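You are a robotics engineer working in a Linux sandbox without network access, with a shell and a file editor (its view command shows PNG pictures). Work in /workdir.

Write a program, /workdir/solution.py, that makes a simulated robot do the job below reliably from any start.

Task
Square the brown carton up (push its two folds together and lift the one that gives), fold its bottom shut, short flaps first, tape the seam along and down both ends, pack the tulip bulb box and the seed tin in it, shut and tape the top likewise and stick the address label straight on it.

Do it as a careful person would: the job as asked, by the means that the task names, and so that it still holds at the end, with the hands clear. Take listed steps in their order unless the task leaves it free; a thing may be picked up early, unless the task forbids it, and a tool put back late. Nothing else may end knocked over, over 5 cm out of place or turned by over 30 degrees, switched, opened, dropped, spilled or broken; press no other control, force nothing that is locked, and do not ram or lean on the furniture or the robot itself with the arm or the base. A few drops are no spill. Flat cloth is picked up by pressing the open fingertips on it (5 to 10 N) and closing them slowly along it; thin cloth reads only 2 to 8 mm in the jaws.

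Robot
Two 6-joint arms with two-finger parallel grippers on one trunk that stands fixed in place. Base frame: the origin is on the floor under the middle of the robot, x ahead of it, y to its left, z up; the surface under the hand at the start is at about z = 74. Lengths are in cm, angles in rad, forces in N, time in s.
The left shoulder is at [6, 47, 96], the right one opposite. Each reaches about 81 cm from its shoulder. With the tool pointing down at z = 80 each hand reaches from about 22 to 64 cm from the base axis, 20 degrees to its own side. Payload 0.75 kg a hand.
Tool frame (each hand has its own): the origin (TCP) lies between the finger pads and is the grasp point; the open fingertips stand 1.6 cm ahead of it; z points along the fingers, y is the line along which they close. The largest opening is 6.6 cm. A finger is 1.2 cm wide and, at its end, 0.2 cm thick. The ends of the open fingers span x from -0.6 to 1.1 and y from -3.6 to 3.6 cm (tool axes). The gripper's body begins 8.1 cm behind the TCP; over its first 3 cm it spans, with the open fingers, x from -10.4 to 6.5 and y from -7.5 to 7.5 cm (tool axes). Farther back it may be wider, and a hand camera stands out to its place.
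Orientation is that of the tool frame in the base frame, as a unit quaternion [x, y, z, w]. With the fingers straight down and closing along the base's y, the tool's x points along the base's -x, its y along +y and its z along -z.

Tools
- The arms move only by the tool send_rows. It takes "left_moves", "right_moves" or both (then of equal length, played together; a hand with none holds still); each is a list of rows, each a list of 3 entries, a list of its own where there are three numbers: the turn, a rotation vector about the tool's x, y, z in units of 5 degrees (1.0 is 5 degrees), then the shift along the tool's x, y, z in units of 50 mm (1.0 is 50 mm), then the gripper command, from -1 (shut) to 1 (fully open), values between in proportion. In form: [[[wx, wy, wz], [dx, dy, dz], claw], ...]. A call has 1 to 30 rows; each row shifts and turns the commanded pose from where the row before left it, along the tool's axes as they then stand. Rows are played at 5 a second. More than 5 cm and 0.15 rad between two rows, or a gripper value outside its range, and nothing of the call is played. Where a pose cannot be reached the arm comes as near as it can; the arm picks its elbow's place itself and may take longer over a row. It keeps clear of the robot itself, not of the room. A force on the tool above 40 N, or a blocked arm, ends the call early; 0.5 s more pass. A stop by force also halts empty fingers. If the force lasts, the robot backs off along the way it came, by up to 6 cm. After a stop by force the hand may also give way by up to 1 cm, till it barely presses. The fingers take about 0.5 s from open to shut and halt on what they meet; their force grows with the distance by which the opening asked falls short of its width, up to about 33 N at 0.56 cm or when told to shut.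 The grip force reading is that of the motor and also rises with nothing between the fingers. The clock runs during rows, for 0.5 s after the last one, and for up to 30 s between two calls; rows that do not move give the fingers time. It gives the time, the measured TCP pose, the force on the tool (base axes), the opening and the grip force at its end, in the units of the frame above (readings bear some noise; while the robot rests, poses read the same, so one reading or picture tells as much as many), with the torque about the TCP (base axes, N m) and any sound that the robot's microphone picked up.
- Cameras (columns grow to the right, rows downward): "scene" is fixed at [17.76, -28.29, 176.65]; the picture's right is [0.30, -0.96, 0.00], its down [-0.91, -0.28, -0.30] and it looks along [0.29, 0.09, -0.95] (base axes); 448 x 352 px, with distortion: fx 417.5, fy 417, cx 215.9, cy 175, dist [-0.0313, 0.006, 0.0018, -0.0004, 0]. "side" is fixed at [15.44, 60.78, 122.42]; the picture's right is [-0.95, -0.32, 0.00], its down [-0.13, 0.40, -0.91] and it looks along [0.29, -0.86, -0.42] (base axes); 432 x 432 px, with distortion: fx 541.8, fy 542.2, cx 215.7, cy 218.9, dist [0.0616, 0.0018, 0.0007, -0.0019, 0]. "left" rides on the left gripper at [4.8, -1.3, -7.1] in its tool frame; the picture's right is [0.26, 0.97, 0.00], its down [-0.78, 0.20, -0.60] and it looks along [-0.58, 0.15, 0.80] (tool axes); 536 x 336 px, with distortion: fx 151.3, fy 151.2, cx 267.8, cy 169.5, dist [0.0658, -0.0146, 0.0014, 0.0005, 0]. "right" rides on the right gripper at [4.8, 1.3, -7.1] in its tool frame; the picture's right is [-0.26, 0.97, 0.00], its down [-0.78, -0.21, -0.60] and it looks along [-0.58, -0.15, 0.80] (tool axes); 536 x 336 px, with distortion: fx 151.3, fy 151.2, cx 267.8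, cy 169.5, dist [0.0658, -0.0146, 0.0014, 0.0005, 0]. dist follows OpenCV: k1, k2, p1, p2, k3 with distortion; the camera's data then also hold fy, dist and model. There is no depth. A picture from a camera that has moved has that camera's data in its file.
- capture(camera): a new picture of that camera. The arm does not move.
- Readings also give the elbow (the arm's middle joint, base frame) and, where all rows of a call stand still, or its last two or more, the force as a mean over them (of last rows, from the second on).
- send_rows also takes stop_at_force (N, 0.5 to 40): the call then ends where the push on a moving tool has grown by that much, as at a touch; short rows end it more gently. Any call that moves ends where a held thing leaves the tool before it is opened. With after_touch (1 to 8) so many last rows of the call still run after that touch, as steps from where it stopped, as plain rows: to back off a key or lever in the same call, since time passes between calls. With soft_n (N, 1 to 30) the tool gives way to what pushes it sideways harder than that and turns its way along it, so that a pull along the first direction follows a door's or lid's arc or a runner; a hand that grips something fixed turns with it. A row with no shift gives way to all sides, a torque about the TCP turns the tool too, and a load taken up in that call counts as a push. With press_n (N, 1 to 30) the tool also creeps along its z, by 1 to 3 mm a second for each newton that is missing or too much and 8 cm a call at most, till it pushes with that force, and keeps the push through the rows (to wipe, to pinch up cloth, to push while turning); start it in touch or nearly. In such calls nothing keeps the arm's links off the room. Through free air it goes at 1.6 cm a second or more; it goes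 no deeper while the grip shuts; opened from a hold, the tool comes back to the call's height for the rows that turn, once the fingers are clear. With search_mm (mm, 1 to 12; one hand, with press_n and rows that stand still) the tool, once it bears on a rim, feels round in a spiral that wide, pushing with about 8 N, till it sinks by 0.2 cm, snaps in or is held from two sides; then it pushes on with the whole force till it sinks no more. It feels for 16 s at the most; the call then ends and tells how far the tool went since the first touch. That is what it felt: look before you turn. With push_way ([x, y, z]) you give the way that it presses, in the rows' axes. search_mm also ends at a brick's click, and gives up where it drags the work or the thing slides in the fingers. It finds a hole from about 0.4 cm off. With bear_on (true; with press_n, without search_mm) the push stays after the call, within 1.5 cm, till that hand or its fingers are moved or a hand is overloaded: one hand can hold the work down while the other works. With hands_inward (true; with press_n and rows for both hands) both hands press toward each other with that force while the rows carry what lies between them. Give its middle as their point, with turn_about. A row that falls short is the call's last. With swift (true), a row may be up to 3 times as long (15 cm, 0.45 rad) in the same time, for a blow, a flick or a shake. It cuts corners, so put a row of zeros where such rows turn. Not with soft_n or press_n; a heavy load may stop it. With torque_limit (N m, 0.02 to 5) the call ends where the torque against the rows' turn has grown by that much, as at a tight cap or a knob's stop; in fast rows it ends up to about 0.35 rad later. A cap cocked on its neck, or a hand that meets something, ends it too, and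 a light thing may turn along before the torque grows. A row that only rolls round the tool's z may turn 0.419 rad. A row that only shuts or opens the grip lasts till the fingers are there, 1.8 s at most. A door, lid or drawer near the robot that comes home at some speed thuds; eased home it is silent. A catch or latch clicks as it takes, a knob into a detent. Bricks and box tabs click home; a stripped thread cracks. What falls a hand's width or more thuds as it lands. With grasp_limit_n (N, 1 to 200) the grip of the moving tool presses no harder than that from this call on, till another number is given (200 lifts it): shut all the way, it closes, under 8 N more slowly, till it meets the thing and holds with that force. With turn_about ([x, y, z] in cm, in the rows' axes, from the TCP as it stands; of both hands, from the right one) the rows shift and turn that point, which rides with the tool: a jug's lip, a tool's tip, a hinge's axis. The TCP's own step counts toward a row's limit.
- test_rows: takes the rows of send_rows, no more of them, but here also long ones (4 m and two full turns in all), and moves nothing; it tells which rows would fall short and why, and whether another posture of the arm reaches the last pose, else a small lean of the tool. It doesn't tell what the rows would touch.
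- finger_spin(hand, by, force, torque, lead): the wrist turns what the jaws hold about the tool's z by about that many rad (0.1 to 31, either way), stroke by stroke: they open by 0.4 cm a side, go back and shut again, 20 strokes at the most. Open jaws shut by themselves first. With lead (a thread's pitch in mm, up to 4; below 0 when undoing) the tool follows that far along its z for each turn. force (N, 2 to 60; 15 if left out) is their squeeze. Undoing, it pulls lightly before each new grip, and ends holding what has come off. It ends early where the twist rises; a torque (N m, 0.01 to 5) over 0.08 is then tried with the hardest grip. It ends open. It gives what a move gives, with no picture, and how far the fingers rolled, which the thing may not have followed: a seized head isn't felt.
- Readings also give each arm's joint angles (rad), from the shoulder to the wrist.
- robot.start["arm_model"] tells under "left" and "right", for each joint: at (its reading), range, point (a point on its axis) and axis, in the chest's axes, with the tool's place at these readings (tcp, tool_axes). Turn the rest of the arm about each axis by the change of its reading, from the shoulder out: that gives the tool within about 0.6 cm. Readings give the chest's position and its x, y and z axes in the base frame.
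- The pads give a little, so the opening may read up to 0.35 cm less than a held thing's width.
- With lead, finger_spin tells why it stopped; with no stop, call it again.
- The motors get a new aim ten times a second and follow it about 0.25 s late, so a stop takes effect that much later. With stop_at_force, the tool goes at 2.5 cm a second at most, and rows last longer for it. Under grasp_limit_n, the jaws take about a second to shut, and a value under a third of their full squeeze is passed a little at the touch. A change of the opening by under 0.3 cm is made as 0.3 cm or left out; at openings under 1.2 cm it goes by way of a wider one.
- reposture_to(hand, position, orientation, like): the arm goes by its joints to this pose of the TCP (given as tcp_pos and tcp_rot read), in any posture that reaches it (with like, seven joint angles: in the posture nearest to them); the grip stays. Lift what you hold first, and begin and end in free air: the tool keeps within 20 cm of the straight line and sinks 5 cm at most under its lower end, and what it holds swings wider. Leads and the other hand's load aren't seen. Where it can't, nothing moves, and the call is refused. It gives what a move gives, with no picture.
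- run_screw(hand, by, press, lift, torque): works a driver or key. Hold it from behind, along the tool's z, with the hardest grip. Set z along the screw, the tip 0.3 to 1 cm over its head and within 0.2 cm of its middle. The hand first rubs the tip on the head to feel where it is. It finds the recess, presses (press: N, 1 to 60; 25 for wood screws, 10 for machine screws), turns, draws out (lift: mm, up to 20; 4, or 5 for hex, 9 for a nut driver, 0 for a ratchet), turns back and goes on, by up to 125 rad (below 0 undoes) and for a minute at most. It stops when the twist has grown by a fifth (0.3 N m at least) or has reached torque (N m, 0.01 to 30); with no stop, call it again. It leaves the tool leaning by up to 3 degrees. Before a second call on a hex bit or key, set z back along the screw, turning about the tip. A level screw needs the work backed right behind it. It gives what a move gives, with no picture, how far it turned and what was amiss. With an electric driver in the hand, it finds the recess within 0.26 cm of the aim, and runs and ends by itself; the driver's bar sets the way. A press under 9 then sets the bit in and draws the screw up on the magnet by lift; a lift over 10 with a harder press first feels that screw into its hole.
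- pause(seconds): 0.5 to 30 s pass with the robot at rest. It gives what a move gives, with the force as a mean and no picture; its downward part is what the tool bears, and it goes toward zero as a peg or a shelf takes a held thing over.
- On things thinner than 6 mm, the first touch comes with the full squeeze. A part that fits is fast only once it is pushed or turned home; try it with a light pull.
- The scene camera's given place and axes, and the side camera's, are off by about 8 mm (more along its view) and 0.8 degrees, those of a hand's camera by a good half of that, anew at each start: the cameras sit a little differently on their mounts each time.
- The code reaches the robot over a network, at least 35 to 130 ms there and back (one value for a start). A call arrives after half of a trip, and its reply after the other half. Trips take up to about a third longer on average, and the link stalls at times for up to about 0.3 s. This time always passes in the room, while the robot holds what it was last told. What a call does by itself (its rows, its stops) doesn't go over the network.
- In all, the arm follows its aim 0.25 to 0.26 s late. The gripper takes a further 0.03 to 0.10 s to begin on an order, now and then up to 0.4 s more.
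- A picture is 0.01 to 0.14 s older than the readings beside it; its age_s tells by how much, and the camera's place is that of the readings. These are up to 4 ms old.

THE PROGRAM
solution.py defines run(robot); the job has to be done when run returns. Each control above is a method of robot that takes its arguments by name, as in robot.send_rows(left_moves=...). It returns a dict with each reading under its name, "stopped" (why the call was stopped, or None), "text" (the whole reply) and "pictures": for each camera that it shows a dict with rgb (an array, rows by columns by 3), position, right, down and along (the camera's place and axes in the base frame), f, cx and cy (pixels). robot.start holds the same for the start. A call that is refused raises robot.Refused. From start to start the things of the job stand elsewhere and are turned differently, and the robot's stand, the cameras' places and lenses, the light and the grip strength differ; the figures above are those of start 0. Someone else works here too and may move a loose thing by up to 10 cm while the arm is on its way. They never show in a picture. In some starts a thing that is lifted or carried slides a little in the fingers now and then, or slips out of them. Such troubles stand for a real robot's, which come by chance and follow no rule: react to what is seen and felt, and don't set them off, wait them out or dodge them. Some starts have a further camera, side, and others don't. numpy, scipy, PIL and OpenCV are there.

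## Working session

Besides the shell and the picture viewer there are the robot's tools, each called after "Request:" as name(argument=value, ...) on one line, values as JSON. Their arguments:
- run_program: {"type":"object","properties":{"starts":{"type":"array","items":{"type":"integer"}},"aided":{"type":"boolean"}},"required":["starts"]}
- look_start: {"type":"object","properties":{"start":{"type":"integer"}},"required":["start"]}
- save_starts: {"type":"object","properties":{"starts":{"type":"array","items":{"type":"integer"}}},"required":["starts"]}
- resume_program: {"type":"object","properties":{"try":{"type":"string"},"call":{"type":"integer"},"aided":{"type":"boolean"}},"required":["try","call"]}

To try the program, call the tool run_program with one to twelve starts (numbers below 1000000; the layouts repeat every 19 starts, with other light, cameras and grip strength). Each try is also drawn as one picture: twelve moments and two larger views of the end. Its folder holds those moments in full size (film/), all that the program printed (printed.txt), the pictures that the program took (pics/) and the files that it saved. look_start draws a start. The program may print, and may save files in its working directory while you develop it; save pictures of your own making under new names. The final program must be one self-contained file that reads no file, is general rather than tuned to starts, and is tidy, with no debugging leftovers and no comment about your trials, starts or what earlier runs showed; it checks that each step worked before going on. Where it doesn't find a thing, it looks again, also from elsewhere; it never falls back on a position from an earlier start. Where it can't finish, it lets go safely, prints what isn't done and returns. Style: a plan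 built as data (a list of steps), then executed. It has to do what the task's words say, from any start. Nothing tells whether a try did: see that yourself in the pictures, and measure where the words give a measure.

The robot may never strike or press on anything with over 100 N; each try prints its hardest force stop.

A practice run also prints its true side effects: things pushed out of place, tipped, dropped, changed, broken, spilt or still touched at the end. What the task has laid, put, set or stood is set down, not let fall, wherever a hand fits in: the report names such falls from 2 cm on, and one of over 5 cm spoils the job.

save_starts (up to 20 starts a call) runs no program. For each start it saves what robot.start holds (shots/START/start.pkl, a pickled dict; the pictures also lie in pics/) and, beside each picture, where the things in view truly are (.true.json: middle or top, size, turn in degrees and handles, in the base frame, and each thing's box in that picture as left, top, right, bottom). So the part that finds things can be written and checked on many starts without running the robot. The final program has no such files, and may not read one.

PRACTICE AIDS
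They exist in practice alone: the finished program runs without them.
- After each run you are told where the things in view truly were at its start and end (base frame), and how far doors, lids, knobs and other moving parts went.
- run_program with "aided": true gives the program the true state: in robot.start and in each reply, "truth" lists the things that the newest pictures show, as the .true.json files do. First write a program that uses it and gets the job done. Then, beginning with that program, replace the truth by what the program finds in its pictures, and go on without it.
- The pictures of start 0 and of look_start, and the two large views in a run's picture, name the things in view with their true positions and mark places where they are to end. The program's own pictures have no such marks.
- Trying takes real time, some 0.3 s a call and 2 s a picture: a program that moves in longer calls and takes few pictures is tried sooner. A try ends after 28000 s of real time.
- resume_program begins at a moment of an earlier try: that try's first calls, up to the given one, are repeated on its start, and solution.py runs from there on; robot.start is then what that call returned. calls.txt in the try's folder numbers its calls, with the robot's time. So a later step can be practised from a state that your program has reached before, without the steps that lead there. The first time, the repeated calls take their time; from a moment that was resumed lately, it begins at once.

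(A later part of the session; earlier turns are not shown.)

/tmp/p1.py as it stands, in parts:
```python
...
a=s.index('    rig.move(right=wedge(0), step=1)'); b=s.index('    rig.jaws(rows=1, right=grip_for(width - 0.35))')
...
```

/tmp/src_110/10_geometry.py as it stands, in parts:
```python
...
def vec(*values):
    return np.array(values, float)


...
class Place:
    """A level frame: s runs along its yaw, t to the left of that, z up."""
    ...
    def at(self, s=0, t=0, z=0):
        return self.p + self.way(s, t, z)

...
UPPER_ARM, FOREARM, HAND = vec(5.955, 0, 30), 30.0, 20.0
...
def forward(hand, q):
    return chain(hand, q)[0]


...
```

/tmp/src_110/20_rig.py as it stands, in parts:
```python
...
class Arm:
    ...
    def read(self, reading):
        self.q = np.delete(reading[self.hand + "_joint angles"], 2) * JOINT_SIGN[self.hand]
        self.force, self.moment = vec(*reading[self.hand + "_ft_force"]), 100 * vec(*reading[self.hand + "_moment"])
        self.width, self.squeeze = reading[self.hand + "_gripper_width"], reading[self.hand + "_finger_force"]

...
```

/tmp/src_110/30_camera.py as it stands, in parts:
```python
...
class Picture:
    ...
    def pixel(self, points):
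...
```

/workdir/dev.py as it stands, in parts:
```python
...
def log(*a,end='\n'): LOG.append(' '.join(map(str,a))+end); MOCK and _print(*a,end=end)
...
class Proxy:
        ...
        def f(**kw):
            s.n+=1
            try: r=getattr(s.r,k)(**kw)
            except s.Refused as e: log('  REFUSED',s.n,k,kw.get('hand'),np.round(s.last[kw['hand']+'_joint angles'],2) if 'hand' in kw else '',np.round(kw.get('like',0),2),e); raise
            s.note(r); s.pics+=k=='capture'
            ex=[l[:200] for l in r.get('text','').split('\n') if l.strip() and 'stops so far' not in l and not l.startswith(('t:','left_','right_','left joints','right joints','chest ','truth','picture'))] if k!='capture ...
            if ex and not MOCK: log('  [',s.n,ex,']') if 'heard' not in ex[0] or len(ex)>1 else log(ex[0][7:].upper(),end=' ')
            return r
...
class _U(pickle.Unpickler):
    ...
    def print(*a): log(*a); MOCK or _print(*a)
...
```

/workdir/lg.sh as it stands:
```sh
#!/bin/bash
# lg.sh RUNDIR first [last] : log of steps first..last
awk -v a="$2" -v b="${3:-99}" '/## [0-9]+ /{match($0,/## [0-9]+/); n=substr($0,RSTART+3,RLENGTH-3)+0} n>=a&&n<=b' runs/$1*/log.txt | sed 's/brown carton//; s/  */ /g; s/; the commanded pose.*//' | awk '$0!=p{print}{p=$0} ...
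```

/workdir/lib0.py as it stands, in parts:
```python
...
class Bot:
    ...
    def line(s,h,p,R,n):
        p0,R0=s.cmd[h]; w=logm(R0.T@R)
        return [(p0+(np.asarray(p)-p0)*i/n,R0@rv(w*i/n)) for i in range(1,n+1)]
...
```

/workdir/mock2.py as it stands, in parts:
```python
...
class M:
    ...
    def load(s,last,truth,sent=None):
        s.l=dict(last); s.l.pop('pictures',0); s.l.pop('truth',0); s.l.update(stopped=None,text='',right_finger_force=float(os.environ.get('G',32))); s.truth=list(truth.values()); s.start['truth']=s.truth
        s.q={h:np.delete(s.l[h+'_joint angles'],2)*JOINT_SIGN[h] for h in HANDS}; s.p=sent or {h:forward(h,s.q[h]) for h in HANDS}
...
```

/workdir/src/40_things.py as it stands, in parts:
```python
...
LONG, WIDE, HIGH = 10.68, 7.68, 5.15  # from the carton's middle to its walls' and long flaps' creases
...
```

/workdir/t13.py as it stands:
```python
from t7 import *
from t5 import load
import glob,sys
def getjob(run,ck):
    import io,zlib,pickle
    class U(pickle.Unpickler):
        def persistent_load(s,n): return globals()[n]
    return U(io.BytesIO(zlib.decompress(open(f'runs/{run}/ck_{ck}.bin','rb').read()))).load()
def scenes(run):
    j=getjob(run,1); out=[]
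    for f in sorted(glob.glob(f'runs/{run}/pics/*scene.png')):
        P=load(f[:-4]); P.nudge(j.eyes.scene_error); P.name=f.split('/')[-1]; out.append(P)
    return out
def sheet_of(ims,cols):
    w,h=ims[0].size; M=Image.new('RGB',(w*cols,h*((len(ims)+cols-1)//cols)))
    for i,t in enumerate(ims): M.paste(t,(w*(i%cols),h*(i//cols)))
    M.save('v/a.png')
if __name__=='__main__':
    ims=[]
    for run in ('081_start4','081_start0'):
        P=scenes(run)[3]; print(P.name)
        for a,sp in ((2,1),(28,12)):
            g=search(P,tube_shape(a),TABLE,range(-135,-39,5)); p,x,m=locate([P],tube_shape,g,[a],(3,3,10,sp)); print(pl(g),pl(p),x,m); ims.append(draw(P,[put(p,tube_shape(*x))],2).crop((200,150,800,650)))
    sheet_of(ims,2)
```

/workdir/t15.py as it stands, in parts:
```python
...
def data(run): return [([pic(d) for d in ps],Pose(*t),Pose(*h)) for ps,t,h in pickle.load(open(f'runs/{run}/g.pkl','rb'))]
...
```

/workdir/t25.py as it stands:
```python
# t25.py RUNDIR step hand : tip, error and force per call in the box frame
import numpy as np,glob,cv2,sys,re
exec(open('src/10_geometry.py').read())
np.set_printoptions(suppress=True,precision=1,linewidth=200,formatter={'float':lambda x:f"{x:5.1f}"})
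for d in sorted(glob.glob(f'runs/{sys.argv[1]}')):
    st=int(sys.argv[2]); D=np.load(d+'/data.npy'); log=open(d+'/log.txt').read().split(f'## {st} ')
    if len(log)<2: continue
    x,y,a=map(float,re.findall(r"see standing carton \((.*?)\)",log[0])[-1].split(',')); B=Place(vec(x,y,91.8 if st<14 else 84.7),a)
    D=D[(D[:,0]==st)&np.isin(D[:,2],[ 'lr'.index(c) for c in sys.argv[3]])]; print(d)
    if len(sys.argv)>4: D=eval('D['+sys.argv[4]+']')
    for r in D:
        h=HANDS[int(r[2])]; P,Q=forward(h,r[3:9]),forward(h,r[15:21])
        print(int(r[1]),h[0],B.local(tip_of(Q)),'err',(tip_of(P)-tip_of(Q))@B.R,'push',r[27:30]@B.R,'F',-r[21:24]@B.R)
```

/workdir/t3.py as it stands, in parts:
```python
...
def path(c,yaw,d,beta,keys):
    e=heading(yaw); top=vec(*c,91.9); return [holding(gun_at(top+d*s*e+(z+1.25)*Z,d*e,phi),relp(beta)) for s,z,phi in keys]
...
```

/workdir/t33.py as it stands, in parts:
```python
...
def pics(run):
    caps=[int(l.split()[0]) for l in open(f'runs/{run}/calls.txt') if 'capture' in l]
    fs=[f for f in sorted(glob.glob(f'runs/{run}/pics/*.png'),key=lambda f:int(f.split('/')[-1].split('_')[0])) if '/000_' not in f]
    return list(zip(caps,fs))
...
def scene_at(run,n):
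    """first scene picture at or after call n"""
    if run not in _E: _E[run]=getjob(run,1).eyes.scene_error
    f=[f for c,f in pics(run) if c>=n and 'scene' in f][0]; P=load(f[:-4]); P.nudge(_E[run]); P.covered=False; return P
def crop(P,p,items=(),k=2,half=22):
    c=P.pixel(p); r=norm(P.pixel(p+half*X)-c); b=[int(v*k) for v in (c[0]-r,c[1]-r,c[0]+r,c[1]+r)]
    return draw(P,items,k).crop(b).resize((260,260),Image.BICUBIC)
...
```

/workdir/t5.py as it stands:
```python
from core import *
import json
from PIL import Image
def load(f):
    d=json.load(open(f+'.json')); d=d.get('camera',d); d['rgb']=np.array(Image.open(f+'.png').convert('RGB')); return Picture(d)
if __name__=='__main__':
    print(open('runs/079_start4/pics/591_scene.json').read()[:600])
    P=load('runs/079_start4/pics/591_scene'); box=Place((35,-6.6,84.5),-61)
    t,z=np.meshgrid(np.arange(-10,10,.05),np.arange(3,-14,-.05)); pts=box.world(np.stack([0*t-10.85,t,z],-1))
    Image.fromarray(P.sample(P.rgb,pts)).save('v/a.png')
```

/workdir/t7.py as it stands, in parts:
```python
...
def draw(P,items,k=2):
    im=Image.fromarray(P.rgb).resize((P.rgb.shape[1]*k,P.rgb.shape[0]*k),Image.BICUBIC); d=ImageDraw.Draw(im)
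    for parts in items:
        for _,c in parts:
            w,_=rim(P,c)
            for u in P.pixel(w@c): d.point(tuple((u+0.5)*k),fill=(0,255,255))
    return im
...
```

```bash
cd /workdir && cat sv.py; ls runs/111_start52/pics | tail -40 | head -30; cat t33.py; python3 t25.py runs/111_start50 8 lr '0:24'
```

```text
# sv.py RUN cols scale [filter regex] [first:last] -> v/a.png
import sys,glob,re
from tools_m import *
r=glob.glob(f'runs/{sys.argv[1].zfill(3)}*')[0]
F=[f for f in sorted(glob.glob(r+'/pics/*.png')) if '/000_' not in f and re.search(sys.argv[4] if len(sys.argv)>4 else '',f.split('/')[-1])]
if len(sys.argv)>5: F=eval('F['+sys.argv[5]+']')
print(len(F)); montage(F,'v/a.png',int(sys.argv[2]),float(sys.argv[3]))
226_scene.json
226_scene.png
228_scene.json
228_scene.png
232_scene.json
232_scene.png
248_scene.json
248_scene.png
255_scene.json
255_scene.png
270_scene.json
270_scene.png
277_scene.json
277_scene.png
293_scene.json
293_scene.png
300_scene.json
300_scene.png
304_left.json
304_left.png
309_right.json
309_right.png
314_scene.json
314_scene.png
318_left.json
318_left.png
323_right.json
323_right.png
328_scene.json
328_scene.png
from t13 import *
import re
def pics(run):
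    caps=[int(l.split()[0]) for l in open(f'runs/{run}/calls.txt') if 'capture' in l]
    fs=[f for f in sorted(glob.glob(f'runs/{run}/pics/*.png'),key=lambda f:int(f.split('/')[-1].split('_')[0])) if '/000_' not in f]
    return list(zip(caps,fs))
def call_of(run,step): return int(re.search(rf'== {step} call (\d+)',open(f'runs/{run}/log.txt').read()).group(1))
_E={}
def scene_at(run,n):
    """first scene picture at or after call n"""
    if run not in _E: _E[run]=getjob(run,1).eyes.scene_error
    f=[f for c,f in pics(run) if c>=n and 'scene' in f][0]; P=load(f[:-4]); P.nudge(_E[run]); P.covered=False; return P
def crop(P,p,items=(),k=2,half=22):
    c=P.pixel(p); r=norm(P.pixel(p+half*X)-c); b=[int(v*k) for v in (c[0]-r,c[1]-r,c[0]+r,c[1]+r)]
    return draw(P,items,k).crop(b).resize((260,260),Image.BICUBIC)
if __name__=='__main__':
  ims=[]
  for st in (15,16,17):
    for run in ('105_start41','105_start44','105_start46','105_start20'):
        j=getjob(run,st); P=scene_at(run,call_of(run,st))
        ims.append(crop(P,j.box.p,half=17))
        g=j.box.world(cuboid(np.arange(-LONG,LONG,0.5),np.arange(-WIDE,WIDE,0.5),-3))[None]
        print(run,st,[(s,float((P.sample(P.shades[s],g)>0).sum()/4)) for s in ('metal','pale')])
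  sheet_of(ims,4)
```

```bash
cd /workdir && cat > t42.py <<'E'
# t42.py RUN call... : crops of the scene pictures at these calls
from t33 import *
import sys
run=sys.argv[1]; ims=[]
c=vec(*eval(os.environ.get('C','(38,-12,88)')))
for n in sys.argv[2:]:
    ims.append(crop(scene_at(run,int(n)),c,half=float(os.environ.get('H',22))))
sheet_of(ims,min(4,len(ims)))
E
sed -i 's/^import sys$/import sys,os/' t42.py; python3 - <<'E'
import sys; sys.path.insert(0,'/workdir')
import os; os.chdir('/workdir')
from t33 import *
print([(c,f.split('/')[-1]) for c,f in pics('111_start52') if 186<c<275])
print([(c,f.split('/')[-1]) for c,f in pics('111_start50') if 200<c<230])
E
cat t25.py
```

```text
[(189, '216_scene.png'), (199, '226_scene.png'), (201, '228_scene.png'), (205, '232_scene.png'), (220, '248_scene.png'), (227, '255_scene.png'), (241, '270_scene.png'), (248, '277_scene.png'), (263, '293_scene.png'), (270, '300_scene.png'), (274, '304_left.png')]
[(206, '234_scene.png'), (220, '249_scene.png'), (227, '256_scene.png')]
# t25.py RUNDIR step hand : tip, error and force per call in the box frame
import numpy as np,glob,cv2,sys,re
exec(open('src/10_geometry.py').read())
np.set_printoptions(suppress=True,precision=1,linewidth=200,formatter={'float':lambda x:f"{x:5.1f}"})
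for d in sorted(glob.glob(f'runs/{sys.argv[1]}')):
    st=int(sys.argv[2]); D=np.load(d+'/data.npy'); log=open(d+'/log.txt').read().split(f'## {st} ')
    if len(log)<2: continue
    x,y,a=map(float,re.findall(r"see standing carton \((.*?)\)",log[0])[-1].split(',')); B=Place(vec(x,y,91.8 if st<14 else 84.7),a)
    D=D[(D[:,0]==st)&np.isin(D[:,2],[ 'lr'.index(c) for c in sys.argv[3]])]; print(d)
    if len(sys.argv)>4: D=eval('D['+sys.argv[4]+']')
    for r in D:
        h=HANDS[int(r[2])]; P,Q=forward(h,r[3:9]),forward(h,r[15:21])
        print(int(r[1]),h[0],B.local(tip_of(Q)),'err',(tip_of(P)-tip_of(Q))@B.R,'push',r[27:30]@B.R,'F',-r[21:24]@B.R)
```

```bash
cd /workdir && H=24 python3 t42.py 111_start52 205 220 227 241 248 263 270 && python3 t25.py 111_start52 9 lr '0:30'
```

```text
runs/111_start52
206 l [-56.8  10.9  14.2] err [ -0.4  -0.2   0.0] push [  0.0   0.0   0.0] F [ -1.4  -2.0  -0.6]
207 l [-15.3  -0.3  14.3] err [  0.1  -0.0   0.1] push [  0.0   0.0   0.0] F [  3.4  -1.6   0.1]
208 r [ 14.0  -1.7  13.7] err [  0.1  -0.0  -0.1] push [  0.0   0.0   0.0] F [  2.7   4.2   0.5]
209 l [-14.4  -0.4   7.4] err [  0.1  -0.1   0.3] push [  0.0   0.0   0.0] F [  3.9  -0.8  -1.6]
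209 r [ 14.3  -0.9   9.3] err [  0.0   0.0   0.2] push [  0.0   0.0   0.0] F [  1.4   1.4  -0.6]
210 l [-13.4  -0.3  -4.5] err [ -0.2  -0.1  -0.3] push [  0.0   0.0   0.0] F [  3.4   0.0  -1.6]
210 r [ 13.2  -0.6  -2.5] err [  0.1  -0.1  -0.3] push [  0.0   0.0   0.0] F [ -1.1  -0.1  -1.8]
211 l [-13.4  -0.3  -4.5] err [  0.3  -0.0   0.2] push [  0.0   0.0   0.0] F [  3.2  -0.4  -1.6]
211 r [ 13.2  -0.6  -2.5] err [  0.1   0.2   0.1] push [  0.0   0.0   0.0] F [  2.5   3.5  -0.8]
212 l [-13.4  -0.3  -4.5] err [ -0.1  -0.1  -0.2] push [  0.0   0.0   0.0] F [ -3.7   1.9   4.3]
213 r [ 13.2  -0.6  -2.5] err [ -0.1  -0.1  -0.3] push [  0.0   0.0   0.0] F [ -2.6  -5.8   2.5]
214 l [-11.4  -0.3  -4.5] err [  0.1  -0.1  -0.1] push [  0.0   0.0   0.0] F [  7.0  -1.3  -1.3]
214 r [ 11.2  -0.5  -2.5] err [  0.1  -0.1  -0.3] push [  0.0   0.0   0.0] F [ -5.2  -4.8   2.9]
215 l [-11.4  -0.3  -4.5] err [  0.1  -0.1  -0.3] push [ 13.0  -0.0   0.0] F [ 15.9   0.2  -0.7]
215 r [ 11.2  -0.5  -2.5] err [  0.1  -0.1  -0.3] push [-13.0   0.0   0.0] F [-12.9  -2.4   3.3]
216 l [-11.4  -0.3  -3.5] err [  0.2  -0.1   0.1] push [ 13.0  -0.0   0.5] F [ 10.8   0.5   4.6]
216 r [ 11.2  -0.6  -1.5] err [  0.0  -0.1  -0.2] push [-13.0   0.0   0.5] F [-15.3  -4.0   2.6]
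217 l [-11.9  -0.2  -3.6] err [  0.0  -0.1  -0.0] push [ 13.0  -0.2   0.5] F [  4.3   0.5   3.7]
217 r [ 10.7  -0.9  -1.5] err [ -0.2  -0.1  -0.2] push [-13.0   0.2   0.5] F [-13.0  -4.3   3.2]
218 l [-12.4  -0.2  -3.6] err [ -0.0  -0.1   0.0] push [ 13.0  -0.5   0.5] F [  5.7   1.0   3.3]
218 r [ 10.2  -1.2  -1.5] err [ -0.2  -0.1  -0.2] push [-13.0   0.5   0.5] F [-13.8  -5.2   3.3]
219 l [-12.4  -0.2  -4.7] err [ -0.1   0.0  -0.0] push [ 13.0  -0.5  -0.1] F [ 10.1  -0.7  -1.8]
219 r [ 10.2  -1.1  -2.6] err [ -0.2  -0.1  -0.0] push [-13.0   0.5  -0.1] F [-10.0   0.1  -1.7]
221 l [-12.4  -0.2  -4.7] err [ -0.1  -0.0  -0.1] push [  0.0   0.0   0.0] F [  2.1  -0.6  -1.3]
221 r [ 10.2  -1.1  -2.6] err [ -0.1  -0.1  -0.2] push [  0.0   0.0   0.0] F [  1.1   1.8  -1.5]
222 l [-16.4  -0.2   7.4] err [  0.0  -0.2   0.2] push [  0.0   0.0   0.0] F [ -0.8   0.2   3.5]
222 r [ 14.3  -1.7   9.4] err [ -0.1   0.0  -0.0] push [  0.0   0.0   0.0] F [ -0.2  -1.8   3.2]
223 l [-17.3  -0.1  14.3] err [  0.0  -0.1   0.1] push [  0.0   0.0   0.0] F [ -0.7   0.4   2.6]
223 r [ 13.9  -2.4  13.7] err [ -0.0   0.1   0.2] push [  0.0   0.0   0.0] F [ -0.4  -1.9   1.4]
224 l [-56.8  10.9  14.2] err [ -0.2  -0.2   0.3] push [  0.0   0.0   0.0] F [ -2.4  -1.2  -1.6]
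```

View /workdir/v/a.png

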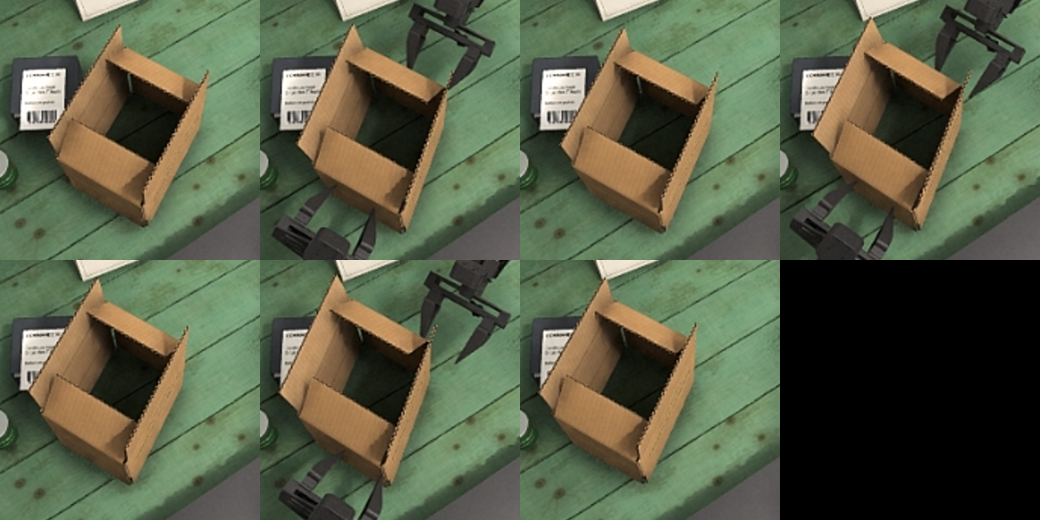

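```bash
cd /workdir && cat t13.py | head -40; python3 - <<'E'
from t33 import *
run='111_start52'
ims=[]
for n in (205,220):
    P=scene_at(run,n); c=P.pixel(vec(38,-12,88)); k=4
    im=draw(P,[],k); from PIL import ImageDraw; d=ImageDraw.Draw(im)
    for p,col in (((32.1,-2.1,87.8),'red'),((42.3,-21.3,87.8),'red'),((37.4,-11,91.8),'yellow')):
        u=P.pixel(vec(*p))*k; d.ellipse([u[0]-4,u[1]-4,u[0]+4,u[1]+4],fill=col)
    B=Place(vec(38,-12.4,91.8),-60)
    q=[tuple(P.pixel(B.at(s,t))*k) for s,t in ((-LONG,-WIDE),(LONG,-WIDE),(LONG,WIDE),(-LONG,WIDE),(-LONG,-WIDE))]; d.line(q,fill='cyan')
    ims.append(im.crop([int(v*k) for v in (c[0]-75,c[1]-85,c[0]+75,c[1]+85)]))
W=Image.new('RGB',(1200,680)); [W.paste(i,(600*k,0)) for k,i in enumerate(ims)]; W.save('v/a.png')
E
```

```text
from t7 import *
from t5 import load
import glob,sys
def getjob(run,ck):
    import io,zlib,pickle
    class U(pickle.Unpickler):
        def persistent_load(s,n): return globals()[n]
    return U(io.BytesIO(zlib.decompress(open(f'runs/{run}/ck_{ck}.bin','rb').read()))).load()
def scenes(run):
    j=getjob(run,1); out=[]
    for f in sorted(glob.glob(f'runs/{run}/pics/*scene.png')):
        P=load(f[:-4]); P.nudge(j.eyes.scene_error); P.name=f.split('/')[-1]; out.append(P)
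    return out
def sheet_of(ims,cols):
    w,h=ims[0].size; M=Image.new('RGB',(w*cols,h*((len(ims)+cols-1)//cols)))
    for i,t in enumerate(ims): M.paste(t,(w*(i%cols),h*(i//cols)))
    M.save('v/a.png')
if __name__=='__main__':
    ims=[]
    for run in ('081_start4','081_start0'):
        P=scenes(run)[3]; print(P.name)
        for a,sp in ((2,1),(28,12)):
            g=search(P,tube_shape(a),TABLE,range(-135,-39,5)); p,x,m=locate([P],tube_shape,g,[a],(3,3,10,sp)); print(pl(g),pl(p),x,m); ims.append(draw(P,[put(p,tube_shape(*x))],2).crop((200,150,800,650)))
    sheet_of(ims,2)
```

View /workdir/v/a.png

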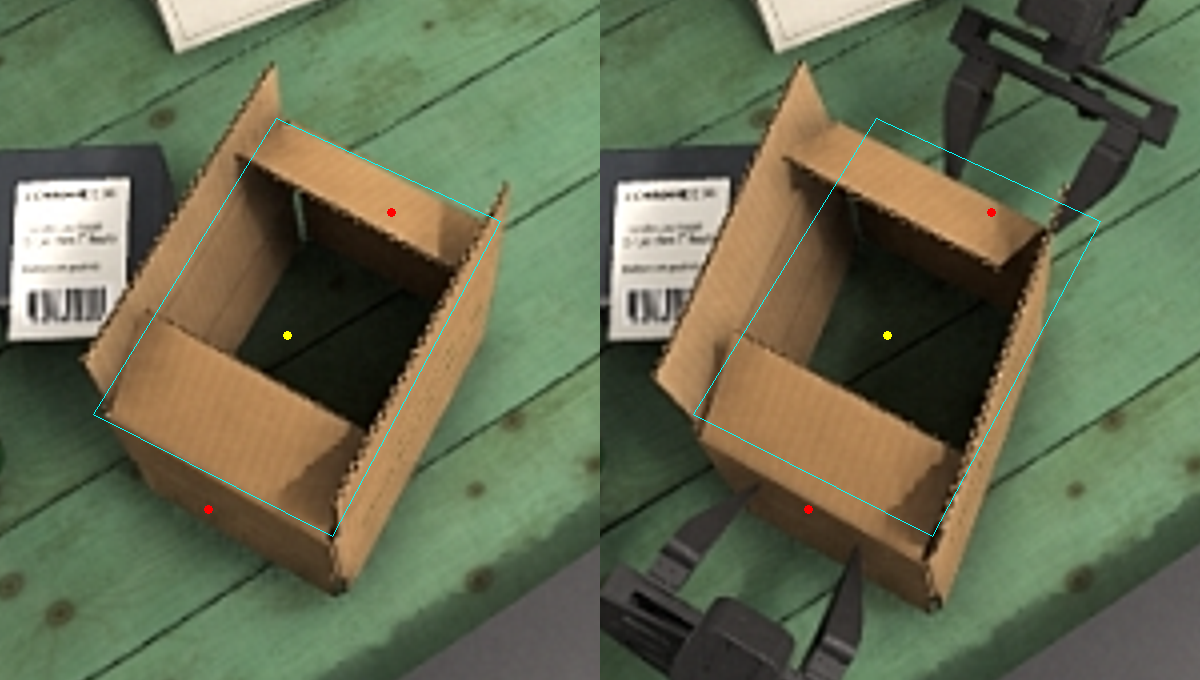

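```bash
cd /workdir; cat src/80_plan.py; W=170 ./lg.sh 111_start36 8 10 | head -40
```

```text
# ---------------------------------------------------------------- finding room for each stage

HAND_BODY = np.vstack([cuboid((-1.3, 1.3), np.linspace(-7.5, 7.5, 5), (-9.8, -7.5)),
                       cuboid((-10.6, -6), (-2.3, 0, 2.3), (-14, -10)),
                       cuboid(6.5, (-2, 2), -8.3), cuboid(5.3, (-2, 2), -7.2),
                       cuboid((-2.5, 2.5), (-3, 3), (-22, -18, -14))])


def hand_points(poses, width=6.6):
    fingers = [cuboid(both_ways(0.6 + 0.28 * back), both_ways(width / 2 + 0.2 + 0.33 * back), FINGERTIP - back)
               for back in (0, 3, 6)]
    return np.vstack([np.vstack([HAND_BODY, *fingers]) @ pose.R.T + pose.p for pose in poses])


def sheet(s, t, z):
    """Points all over a level rectangle with these ends."""
    return cuboid(*[np.linspace(*ends, int((ends[1] - ends[0]) / 3.5) + 2) for ends in (s, t)], z)


def shortfall(*margins):
    return sum(min(margin, 0) ** 2 for margin in margins)


class Need:
    """What a stage needs, in the carton's frame: free room, table underfoot, and hands in reach."""

    def __init__(self, room, feet=None, width=6.6, taping=False, **poses):
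        self.room = np.vstack([room, *[hand_points(path, width) for path in poses.values()]])
        self.feet, self.taping, self.poses = feet, taping, poses

    def strain(self, job, place):
        points = place.world(self.room) + Z
        points = points[points[:, 2] < TABLE + 16]
        gaps = vec(*[block.distance(points).min(initial=9) for block in job.fixtures(not self.taping)])
        margins = [*2 * (gaps - 1.5), *5 * (gaps - 0.9)]
        for hand, path in self.poses.items():
            path = [place.pose(pose) for pose in path]
            reach = [norm(pose.p - HAND * pose.R[:, 2] - SHOULDER[hand]) for pose in path]
            bend = min((abs(q[4]) for pose in path for q in postures(hand, pose)), default=1)
            margins += [58.5 - max(reach), (min(reach) - 20) / 2, 15 * (bend - 0.27)]
        if self.feet is not None:
            margins.append(job.inland(place.world(self.feet)).min() / 2)
        return shortfall(*margins)


@cache
def lying_needs():
    """For sliding the flat carton, for cracking it, for raising its walls, and for leaning them over."""
    across = both_ways(HIGH + FLAP - 1)
    feet, body = cuboid((0, 2 * LONG), both_ways(HIGH + 4), 0), sheet((1, FLAT - 1), across, 0.5)
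    leaning = np.vstack([sheet((-z, 2 * LONG), both_ways(HIGH + FLAP + 0.5), z) for z in (0, 4, 7.5, 11)])
    stops = [behind_left_fold(ORIGIN, s, 0, angle) for s, angle in product((-3, 0), (0, 100))]
    return (Need(body),
            Need(body, feet, 0, left=[at_left_fold(ORIGIN, s, 0, pitch) for s, pitch in ((1, 66), (-1, 66), (-2, 58))],
                 right=[at_right_fold(ORIGIN, 1, z) for z in (0, 10)]),
            Need(body, left=stops, right=[shifted(astride_fold(ORIGIN, 15, 0), 2.2 * X)]),
            Need(leaning, feet, left=stops, right=[astride_fold(ORIGIN, 135)]))


@cache
def pinch_needs(angle):
    """For each direction from which the right hand can pinch the near flap, the most level first."""
    top = top_wall(ORIGIN, angle)
    return {way: Need(top.p, right=to_near_flap(top, *way)[1:]) for way in product((13, 18, 23), (0, -15, -30))}


@cache
def standing_needs(level):
    """With the upper creases at level: for setting the carton down, for folding its flaps, and for taping them."""
    low, turned, slack = TABLE - level, *((0, 2) if level == ON_FLAPS else (180, 1))
    body = sheet(both_ways(LONG + slack), both_ways(WIDE + slack), (low + 2, low + 5))
    feet = cuboid(both_ways(LONG + 2 * slack - 4), both_ways(WIDE + 2 * slack - 4), 0)
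    left, right = ([at_ends(ORIGIN.moved(z=-HIGH - 1.3 * cos(turned)), way * turned, 3, turned / 10)[hand] for way in (1.0, -1.0)]
                   for hand in HANDS)
    holds = [across_seam(ORIGIN), beside_seam(ORIGIN)]
    stages = (-15, 3, -5), (-15, -5, 0), (13, -4.5, -90), (17, -3, -42)
    gun = np.vstack([drum(12.4, 2.5, (-2.5, 2.5), 5.5), cuboid((-6, 0, 6), (-1.2, 1.2), (-1.7, 1.7)),
                     cuboid((22, 24.7), (-4.5, 2), (-3, 0, 3))])
    return (Need(body, feet, left=left, right=right + [ORIGIN.tool(0, WIDE, 5, 90, 87, -90)] * (level == ON_FLAPS)),
            Need(Z, left=[at_short_flap(ORIGIN, -1, 100, -25, 25), at_far_flap(ORIGIN, 90), *holds]),
            Need(np.vstack([gun @ pose.R.T + pose.p for pose in (gun_over(ORIGIN, *stage) for stage in stages)]), taping=True,
                 right=[with_gun(held_pose(*HELD), ORIGIN, *stage) for stage in stages]))


def standing_place(job, level, needs, distance, slew):
    """A free place at about that distance from the left shoulder, with the seam pointing to it within slew."""
    rated = []
    for az, farther, yaw in product(range(-76, -51), (-6, -4.5, -3, -2, -1, 0, 1, 2), range(-slew, 13, 4)):
        place = Place((*(SHOULDER["left"] + (distance + farther) * heading(az))[:2], level), az + yaw)
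        dislike = ((az + 61) / 10) ** 2 + (farther / (1.5 if farther > 0 else 4)) ** 2 + (1.2 * yaw / slew) ** 2
        rated.append((sum(need.strain(job, place) for need in needs) + dislike, place))
    return min(rated, key=lambda r: r[0])[1]


def best_shift(job, flat, leaning, pinches):
    """The strain and the shift of the best place, right of flat, to lean the walls over and pinch the flap."""
    return min((leaning.strain(job, flat.moved(shift)) + shift / 15
                + min(need.strain(job, flat.moved(shift)) + (pitch - 13) / 10 for (pitch, _), need in pinches.items()), shift)
               for shift in (0, 4, 8, 12))


def opening_strain(job, flat):
    """How ill suited a place is for opening the carton; the right arm pushes hard only on a line near its shoulder."""
    _, cracking, raising, _ = lying_needs()
    return (cracking.strain(job, flat) + raising.strain(job, flat)
            + shortfall((18 - abs(flat.yaw + 88)) / 4, (36 + flat.local(SHOULDER["right"])[1]) / 3))


def lying_strain(job, flat):
    return opening_strain(job, flat) + best_shift(job, flat, lying_needs()[-1], pinch_needs(85))[0]


def lying_place(job):
    """Where to square the carton: where it lies, unless there is too little room or reach there."""
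    start, sliding = job.flat, lying_needs()[0]

    def effort(place):
        return norm(place.at(FLAT / 2) - start.at(FLAT / 2)) / 10 + abs(place.yaw - start.yaw) / 8 + (place is not start)

    places = [start] + [Place((x, y, TABLE), start.yaw + yaw) for x, y, yaw in
                        product(range(26, 51, 2), range(-18, 7, 2), range(-24, 25, 6))]
    places.sort(key=lambda place: effort(place) + opening_strain(job, place))
    return min(places[:60], key=lambda place: effort(place) + lying_strain(job, place)
               + sum(sliding.strain(job, start.toward(place, share)) for share in (0.3, 0.6)))


def label_grips(job):
    """For each azimuth and pitch of the left fingers at the label: the room that they need, and their drawback."""
    grips = {}
    for az, pitch in product((-20, -30, -10, -40), (12, 20, 28)):
        way = to_label(job, az, pitch)
        room = hand_points(way[1:5], 3.3)
        grips[az, pitch] = room, (abs(az + 20) / 20 + (pitch - 12) / 8 + shortfall(
            2 * (STAND.distance(room).min() - 0.7), 20 * (job.rig.left.posture(way)[0] - 0.1)))
    return grips


def label_strain(box, room, drawback):
    return drawback + shortfall(box_block(box).distance(room).min() - 1.5)


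def labelling_place(job):
    """Where the shut carton leaves the left hand room at the feeder."""
    ends = at_ends(ORIGIN.moved(z=1.3 - HIGH), 180, 3, 18)
    need = Need(sheet(both_ways(LONG), both_ways(WIDE), -5), cuboid(both_ways(LONG - 3), both_ways(WIDE - 3), 0),
                left=[ends["left"], at_label(ORIGIN.moved(t=LABEL_SIDE), -20, pitch=26)], right=[ends["right"]])
    grips = label_grips(job).values()

    def cost(place):
        way = norm(place.p - job.box.p)
        return min(label_strain(place, *grip) for grip in grips) + (way > 0) * (1 + way / 10 + need.strain(job, place))

    return min((Place(job.box.p + (x, y, 0), job.box.yaw) for x, y in product(range(-6, 9, 2), range(0, -25, -2))), key=cost)


def working_room(job):
    """Points that the carton and the hands will sweep in the stages still to come before packing."""
    points = [job.places["bottom"].world(need.room) for need in standing_needs(ON_FLAPS)]
    points += [job.places["packing"].world(standing_needs(ON_BOTTOM)[0].room)]
    sliding, cracking, raising, leaning = lying_needs()
    flat = job.places["flat"]
    shift = best_shift(job, flat, leaning, pinch_needs(85))[1]
    points += [job.flat.toward(flat, share).world(sliding.room) for share in (0, 0.5)]
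    points += [flat.world(cracking.room), flat.world(raising.room), flat.moved(shift).world(leaning.room)]
    points = np.vstack(points)
    return points[points[:, 2] < TABLE + 11]


def item_strain(job, item, place, room, margin=0):
    """How badly an item at place is in the way, or out of easy reach."""
    reach = norm((place.p - SHOULDER["left"])[:2])
    beside = box_block(job.places["packing"]).distance(place.world(cuboid(0, both_ways(4 * item.oblong), 0)), level=True).min()
    return shortfall(item_block(item, place).distance(room).min() - 2 - margin, beside - 6.5 - margin, 57 - margin - reach, (reach - 24) / 2)


def footprint(item, place):
    return place.world(sheet(both_ways(item.length / 2), both_ways(item.width / 2), 1))


def crowding(points, blocks):
    return shortfall(*[2 * (block.distance(points, level=True).min() - 3) for block in blocks])


def waiting_places(job, item, room, blocks):
    """The best free places on the table for an item, each with its cost."""
    start, rated = job.items[item], []
    for x, y, yaw in product(range(20, 60, 2), range(0, 44, 2), range(-90, 90, 30) if item.oblong else [0]):
        place = Place((x, y, TABLE), start.yaw * item.oblong + yaw)
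        points = footprint(item, place)
        footing = job.inland(points).min() - 2
        if footing > -1:
            rated.append((item_strain(job, item, place, room, 1) + item_strain(job, item, place, room, 4) / 20
                          + norm(place.p - start.p) / 20 + abs(yaw) / 120 + shortfall(2 * footing) + crowding(points, blocks), place))
    return sorted(rated, key=lambda r: r[0])[:60]


def waiting_place(job, item, room):
    """Where an item can wait, leaving a place for the other one if that has to move as well."""
    other = TIN if item == TULIPS else TULIPS
    ours = waiting_places(job, item, room, [*job.fixtures(), item_block(other, job.items[other])])
    moves = item_strain(job, other, job.items[other], room) > 0.1
    theirs = [(cost, footprint(other, place)) for cost, place in waiting_places(job, other, room, job.fixtures())] if moves else []
    return min(ours, key=lambda r: r[0] + min(
        (cost + crowding(points, [item_block(item, r[1])]) for cost, points in theirs), default=0))[1]
## 8 fold the bottom's short flaps
 see standing carton (38.0,-11.4,-62) [ 1.3 -3.1 4. 0.5 -0.4 0. 0. ] m=0.94 #250 | wall [ 0.3 -8.6 -5.2] 0.1
 l tip [35. -5.8 95.9] err [-0.13 -0.03 -0.18] [0.3 0.4 0. ] F [-5. 9. -0.] w 6.61
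 r tip [ 41.1 -17.1 95.9] err [ 0.53 -0.67 -0.42] [-0.5 -0.3 -0.5] F [ 6. -3. 2.] w 6.58
 leftB=46 leftW=88 rightB=42 c=[ 37.4 -11.8 86.6] yaw=-60 ez=0.00 a=[ 0. 0. -1.]
 l tip [35.2 -6.1 91.4] err [-0.02 -0.25 0.47] [-0.4 -0.5 -0.9] F [ 1. -4. 6.] w 6.61
 r tip [ 40.9 -16.8 91.4] err [-0.25 0.56 0.23] [ 0.4 -0. -0. ] F [1. 2. 5.] w 6.55
 leftB=90 leftW=88 rightB=93 c=[ 37.3 -11.8 86.6] yaw=-60 ez=0.00 a=[ 0. 0. -1.]
 see standing carton (38.1,-11.3,-61) [ 2.1 -2.5 4. 53. 53. 0. 0. ] m=0.93 #263 | wall [ 0.1 -8.6 -5.2] -0.7
== 9 call 263 t 434
## 9 fold the bottom's far long flap
 see standing carton (38.1,-11.3,-61) [ 2.1 -2.5 4. 53. 53. 0. 0. ] m=0.93 #263 | wall [ 0. -8.6 -5.2] -0.7
 l tip [30.7 1.9 93.7] err [-0.04 -0.05 0.07] [ 0.1 0.1 -0. ] F [ 3. -4. -2.] w 0.0
 r tip [ 35.7 -12.6 89.9] err [ 0.06 -0.14 -0.61] [-0.6 0.1 -0.3] F [-0. 0. 1.] w 4.73
 leftB=97 leftW=88 rightB=92 c=[ 37.3 -12. 86.7] yaw=-59 ez=0.00 a=[ 0. 0. -1.]
 l tip [40.7 -5.2 91.6] err [-0.11 0.54 -1.89] [ 2.1 0.9 -0. ] F [ 2. -2. -1.] w 6.61
 r tip [ 39.6 -19.5 103.9] err [ 0.12 0.01 -0.04] [-0.1 -0.3 -0.1] F [ 1. 1. -2.] w 1.6
 leftB=67 leftW=90 rightB=76 c=[ 35.2 -13.4 86.6] yaw=-8 ez=0.00 a=[ 0. 0. -1.]
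== 10 call 299 t 499
## 10 fold the bottom's near long flap
 l tip [40.7 -5.2 91.6] err [-0.41 0.57 -2.16] [ 2.2 0.9 -0.3] F [ 2. -2. -1.] w 6.61
 r tip [ 38.2 -11.2 92.2] err [ 0.02 -0.75 -1.45] [-1.5 0.8 -0. ] F [1. 0. 4.] w 6.61
 leftB=67 leftW=89 rightB=106 c=[ 34.8 -14.7 86.6] yaw=-6 ez=0.00 a=[ 0. 0. -1.]
 see standing carton (35.2,-27.3,-84) [-0.8 90. 90. 90. 90. 0. 0. ] m=0.32 #334 | frontT=5 leftB=66 leftW=87 rightB=84 c=[ 37.9 -27. 86.6] yaw=-171 ez=0.00 a=[ 0. 0. -1.]
Trouble with 'fold the bottom's near long flap': the standing carton is not to be seen
## 9 fold the bottom's far long flap
 see standing carton (38.2,-27.2,8) [ 3.2 -0.1 47.4 85. 85. 0. 0.1] m=0.92 #340 | frontT=5 leftB=66 leftW=87 c=[ 38. -27.5 86.6] yaw=-173 ez=0.00 a=[ 0. 0. -1.] wall [-0.
Trouble with 'fold the bottom's far long flap': the left hand cannot work at [ 23. -29. 100.]
## 9 fold the bottom's far long flap
 see standing carton (38.2,-27.2,8) [ 3.2 -0.1 47. 85. 85. 0. 0.1] m=0.89 #346 | frontT=5 leftB=66 leftW=87 c=[ 38. -27.5 86.6] yaw=-173 ez=0.00 a=[ 0. 0. -1.] wall [-0.6
Trouble with 'fold the bottom's far long flap': the left hand cannot work at [ 23. -29. 100.]
## 9 fold the bottom's far long flap
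 see standing carton (38.2,-27.2,8) [ 3.1 -0.1 46.7 85. 85. -0. 0.1] m=0.90 #350 | frontT=5 leftB=66 leftW=87 c=[ 38. -27.5 86.6] yaw=-173 ez=0.00 a=[ 0. 0. -1.] wall [-0
Trouble with 'fold the bottom's far long flap': the left hand cannot work at [ 23. -29. 100.]
## 9 fold the bottom's far long flap
 see standing carton (38.2,-27.2,8) [ 3.2 -0. 47.3 85. 85. 0. 0.1] m=0.90 #354 | frontT=5 leftB=66 leftW=87 c=[ 38. -27.5 86.6] yaw=-173 ez=0.00 a=[ 0. 0. -1.] wall [-0.6
Trouble with 'fold the bottom's far long flap': the left hand cannot work at [ 23. -29. 100.]
GAVE UP at 9
```

```bash
cd /workdir && python3 t25.py 111_start36 9 lr '-16:'; python3 t25.py 111_start54 9 lr '-14:'; H=24 python3 t42.py 111_start36 263 288 299 312
```

```text
runs/111_start36
282 r [ -0.0  -2.9  -1.4] err [ -0.0   0.2  -0.1] push [  0.0   0.0  -4.0] F [  1.2  -1.6  -7.0]
283 r [ -0.0  -2.9  -1.7] err [  0.0   0.0  -0.4] push [  0.0   0.0  -4.0] F [  0.1   0.0  -2.6]
284 r [ -0.0  -2.9  -1.8] err [  0.0   0.0  -0.5] push [  0.0   0.0  -4.0] F [  0.4  -1.3  -3.1]
285 l [-15.0   1.0   2.6] err [  0.0  -0.1   0.1] push [  0.0   0.0   0.0] F [ -5.0  -0.9   1.5]
287 l [ -3.1  12.9   7.4] err [  0.0  -0.2  -0.6] push [  0.0   0.0   0.0] F [  7.1   2.3   0.4]
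288 l [ -3.1  12.9   7.4] err [  0.0  -0.1   0.2] push [  0.0   0.0   0.0] F [  0.5   0.7   2.5]
289 l [ -3.1  12.9   7.4] err [ -0.0  -0.1  -0.3] push [  0.0   0.0   0.0] F [ -7.7  -2.9   0.4]
290 l [ -3.1  12.9   7.4] err [ -0.0   0.1   0.1] push [  0.0   0.0   0.0] F [ -0.3   0.5   3.4]
291 l [ -3.1  11.4   7.3] err [ -0.1  -0.1  -0.3] push [  0.0   0.0   0.0] F [ -5.3  -3.0   1.4]
292 l [ -3.0   9.3   7.1] err [ -0.1  -0.2  -0.3] push [  0.0  -8.5  -3.1] F [ -1.0  -7.9  -1.0]
293 l [ -3.2   7.3   5.5] err [ -0.2  -1.2  -1.1] push [  0.0  -6.4  -6.4] F [ -6.1  -5.6  -0.6]
294 l [ -3.7   6.4   2.8] err [ -0.3   0.0  -1.6] push [  0.0  -3.1  -8.5] F [ -4.1  -4.8   1.9]
295 l [ -4.0   6.3   0.6] err [ -0.4   0.2  -1.7] push [  0.0  -0.0  -9.0] F [ -5.9  -3.2   1.9]
296 l [ -4.0   6.3   0.6] err [ -0.5   0.1  -1.9] push [  0.0   0.0 -13.0] F [ -4.1  -1.2   1.9]
297 r [ -0.0  -2.9  -1.8] err [  0.2  -0.1  -0.8] push [  0.0   0.0  -4.0] F [ -0.2  -0.1  -0.5]
298 r [  7.9  -2.9  12.2] err [  0.0   0.1  -0.0] push [  0.0   0.0   0.0] F [ -0.0  -1.3   1.6]
runs/111_start54
280 r [ -0.2  -2.4  -1.3] err [  0.2  -0.1  -0.0] push [  0.0   0.0  -4.0] F [ -1.3   4.0  -1.6]
281 l [-15.1   0.4   2.0] err [  0.1  -0.0  -0.1] push [  0.0   0.0   0.0] F [ -4.8  -1.1   1.2]
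283 l [ -3.1  12.6   6.3] err [ -0.1  -0.0  -0.2] push [  0.0   0.0   0.0] F [  7.8   4.1   0.8]
284 l [ -3.1  12.6   6.3] err [  0.0   0.1  -0.2] push [  0.0   0.0   0.0] F [  7.1   3.1   0.1]
285 l [ -3.1  12.6   6.3] err [ -0.1  -0.1  -0.3] push [  0.0   0.0   0.0] F [ -8.4  -3.3   0.6]
286 l [ -3.1  12.6   6.3] err [  0.1   0.1  -0.2] push [  0.0   0.0   0.0] F [ -1.9  -1.8   2.4]
287 l [ -3.1  11.1   6.3] err [  0.1  -0.1  -0.3] push [  0.0   0.0   0.0] F [-10.1  -4.6   1.0]
288 l [ -3.1   9.0   6.1] err [  0.0  -0.6  -0.4] push [ -0.0  -8.5  -3.1] F [ -6.6  -9.6  -0.4]
289 l [ -3.3   6.9   4.5] err [ -0.0   0.1   0.1] push [ -0.0  -6.4  -6.4] F [ -6.4  -7.5  -4.5]
290 l [ -3.8   5.9   2.0] err [ -0.0  -0.0  -0.1] push [ -0.0  -3.1  -8.5] F [ -5.9  -4.0  -5.2]
291 l [ -4.1   5.7  -0.1] err [  0.0   0.6   0.3] push [  0.0  -0.0  -9.0] F [ -5.1  -2.2  -5.1]
292 l [ -4.1   5.7  -0.1] err [ -0.0   0.6   0.2] push [  0.0   0.0 -13.0] F [ -5.1  -2.7  -8.1]
293 r [ -0.2  -2.4  -1.3] err [  0.1  -0.2  -0.1] push [  0.0   0.0  -4.0] F [ -0.6  -0.1  -0.3]
294 r [  7.9  -2.4  12.7] err [ -0.1  -0.1   0.1] push [  0.0   0.0   0.0] F [  0.2  -1.0   3.0]
```

View /workdir/v/a.png

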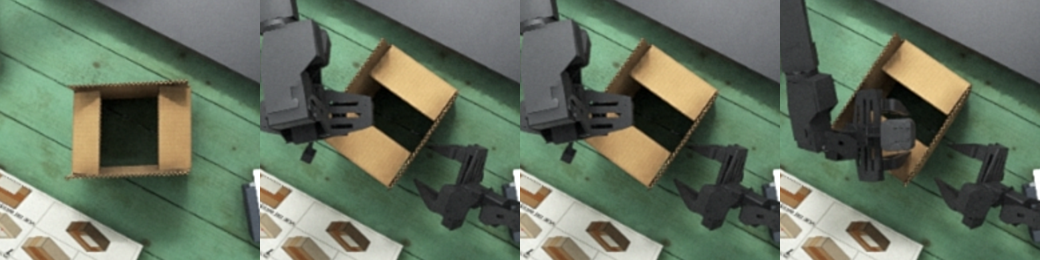

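```bash
cd /workdir && grep -n "STAND_FRONT\|^HAND\|^SHOULDER\|FINGERTIP =" src/10_geometry.py; sed -n '/^def forward/,/^def jacobian/p' src/10_geometry.py | head -40; cat > t43.py <<'E'
import numpy as np,glob,cv2,sys,re
exec(open('src/10_geometry.py').read())
np.set_printoptions(suppress=True,precision=1,linewidth=200)
for d in sorted(glob.glob('runs/1*')):
    try: log=open(d+'/log.txt').read(); D=np.load(d+'/data.npy')
    except Exception: continue
    last=-9
    for n,h in re.findall(r"\[ (\d+) \[.(left|right) hand out of reach[^\n]*robot's body",log):
        n=int(n)
        r=D[(D[:,1]==n)&(D[:,2]==(h=='right'))]
        if len(r) and n>last+1:
            r=r[0]; P=forward(h,r[3:9]); print(d[5:],n,'step',int(r[0]),h,'tcp',P.p,'z',(10*P.R[:,2]),'x',10*P.R[:,0],'wrist',P.p-HAND*P.R[:,2],'q',r[3:9].round(2))
        last=n
E
python3 t43.py
```

```text
21:HANDS = ("left", "right")
23:STAND_FRONT, STAND_TOP = 17.8, 84.2  # of the robot's own stand, with the gap that the robot keeps from it
24:FINGERTIP = 1.6  # how far the fingertips stand ahead of the TCP
153:SHOULDER = {"left": vec(6, 47, 96), "right": vec(6, -47, 96)}
def forward(hand, q):
    return chain(hand, q)[0]


def jacobian(hand, q):
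107_start20 581 step 14 left tcp [27.8  6.2 90.7] z [ 6.6 -6.8 -3. ] x [ 1.  -3.2  9.4] wrist [14.5 19.9 96.8] q [-1.3  0.3  2.4 -0.6 -0.8 -2.7]
107_start40 398 step 14 left tcp [26.9  0.2 84.7] z [ 3.6 -8.9 -2.9] x [-1.9 -3.7  9.1] wrist [19.7 17.9 90.5] q [-1.1  0.6  2.2  0.1 -0.9 -2.8]
107_start40 401 step 14 left tcp [27.1  0.2 85.1] z [ 3.6 -8.9 -2.8] x [-1.9 -3.7  9.1] wrist [19.8 18.  90.8] q [-1.1  0.6  2.2  0.1 -0.9 -2.8]
107_start49 761 step 24 left tcp [28.4  1.8 81. ] z [ 3.7 -7.7 -5.3] x [ 0.5  5.8 -8.1] wrist [21.  17.1 91.6] q [-1.1  0.5  2.2  0.  -0.6  0.3]
111_start32 197 step 7 right tcp [ 24.5 -40.7  97.4] z [ 5.9  6.7 -4.5] x [ 6.8 -7.1 -1.6] wrist [ 12.7 -54.1 106.5] q [-0.8 -0.7  2.9 -2.  -1.4 -0.4]
111_start45 370 step 14 left tcp [26.5 -0.8 85.4] z [ 4.5 -8.6 -2.5] x [-1.7 -3.6  9.2] wrist [17.5 16.3 90.4] q [-1.2  0.6  2.2 -0.1 -0.9 -2.8]
```

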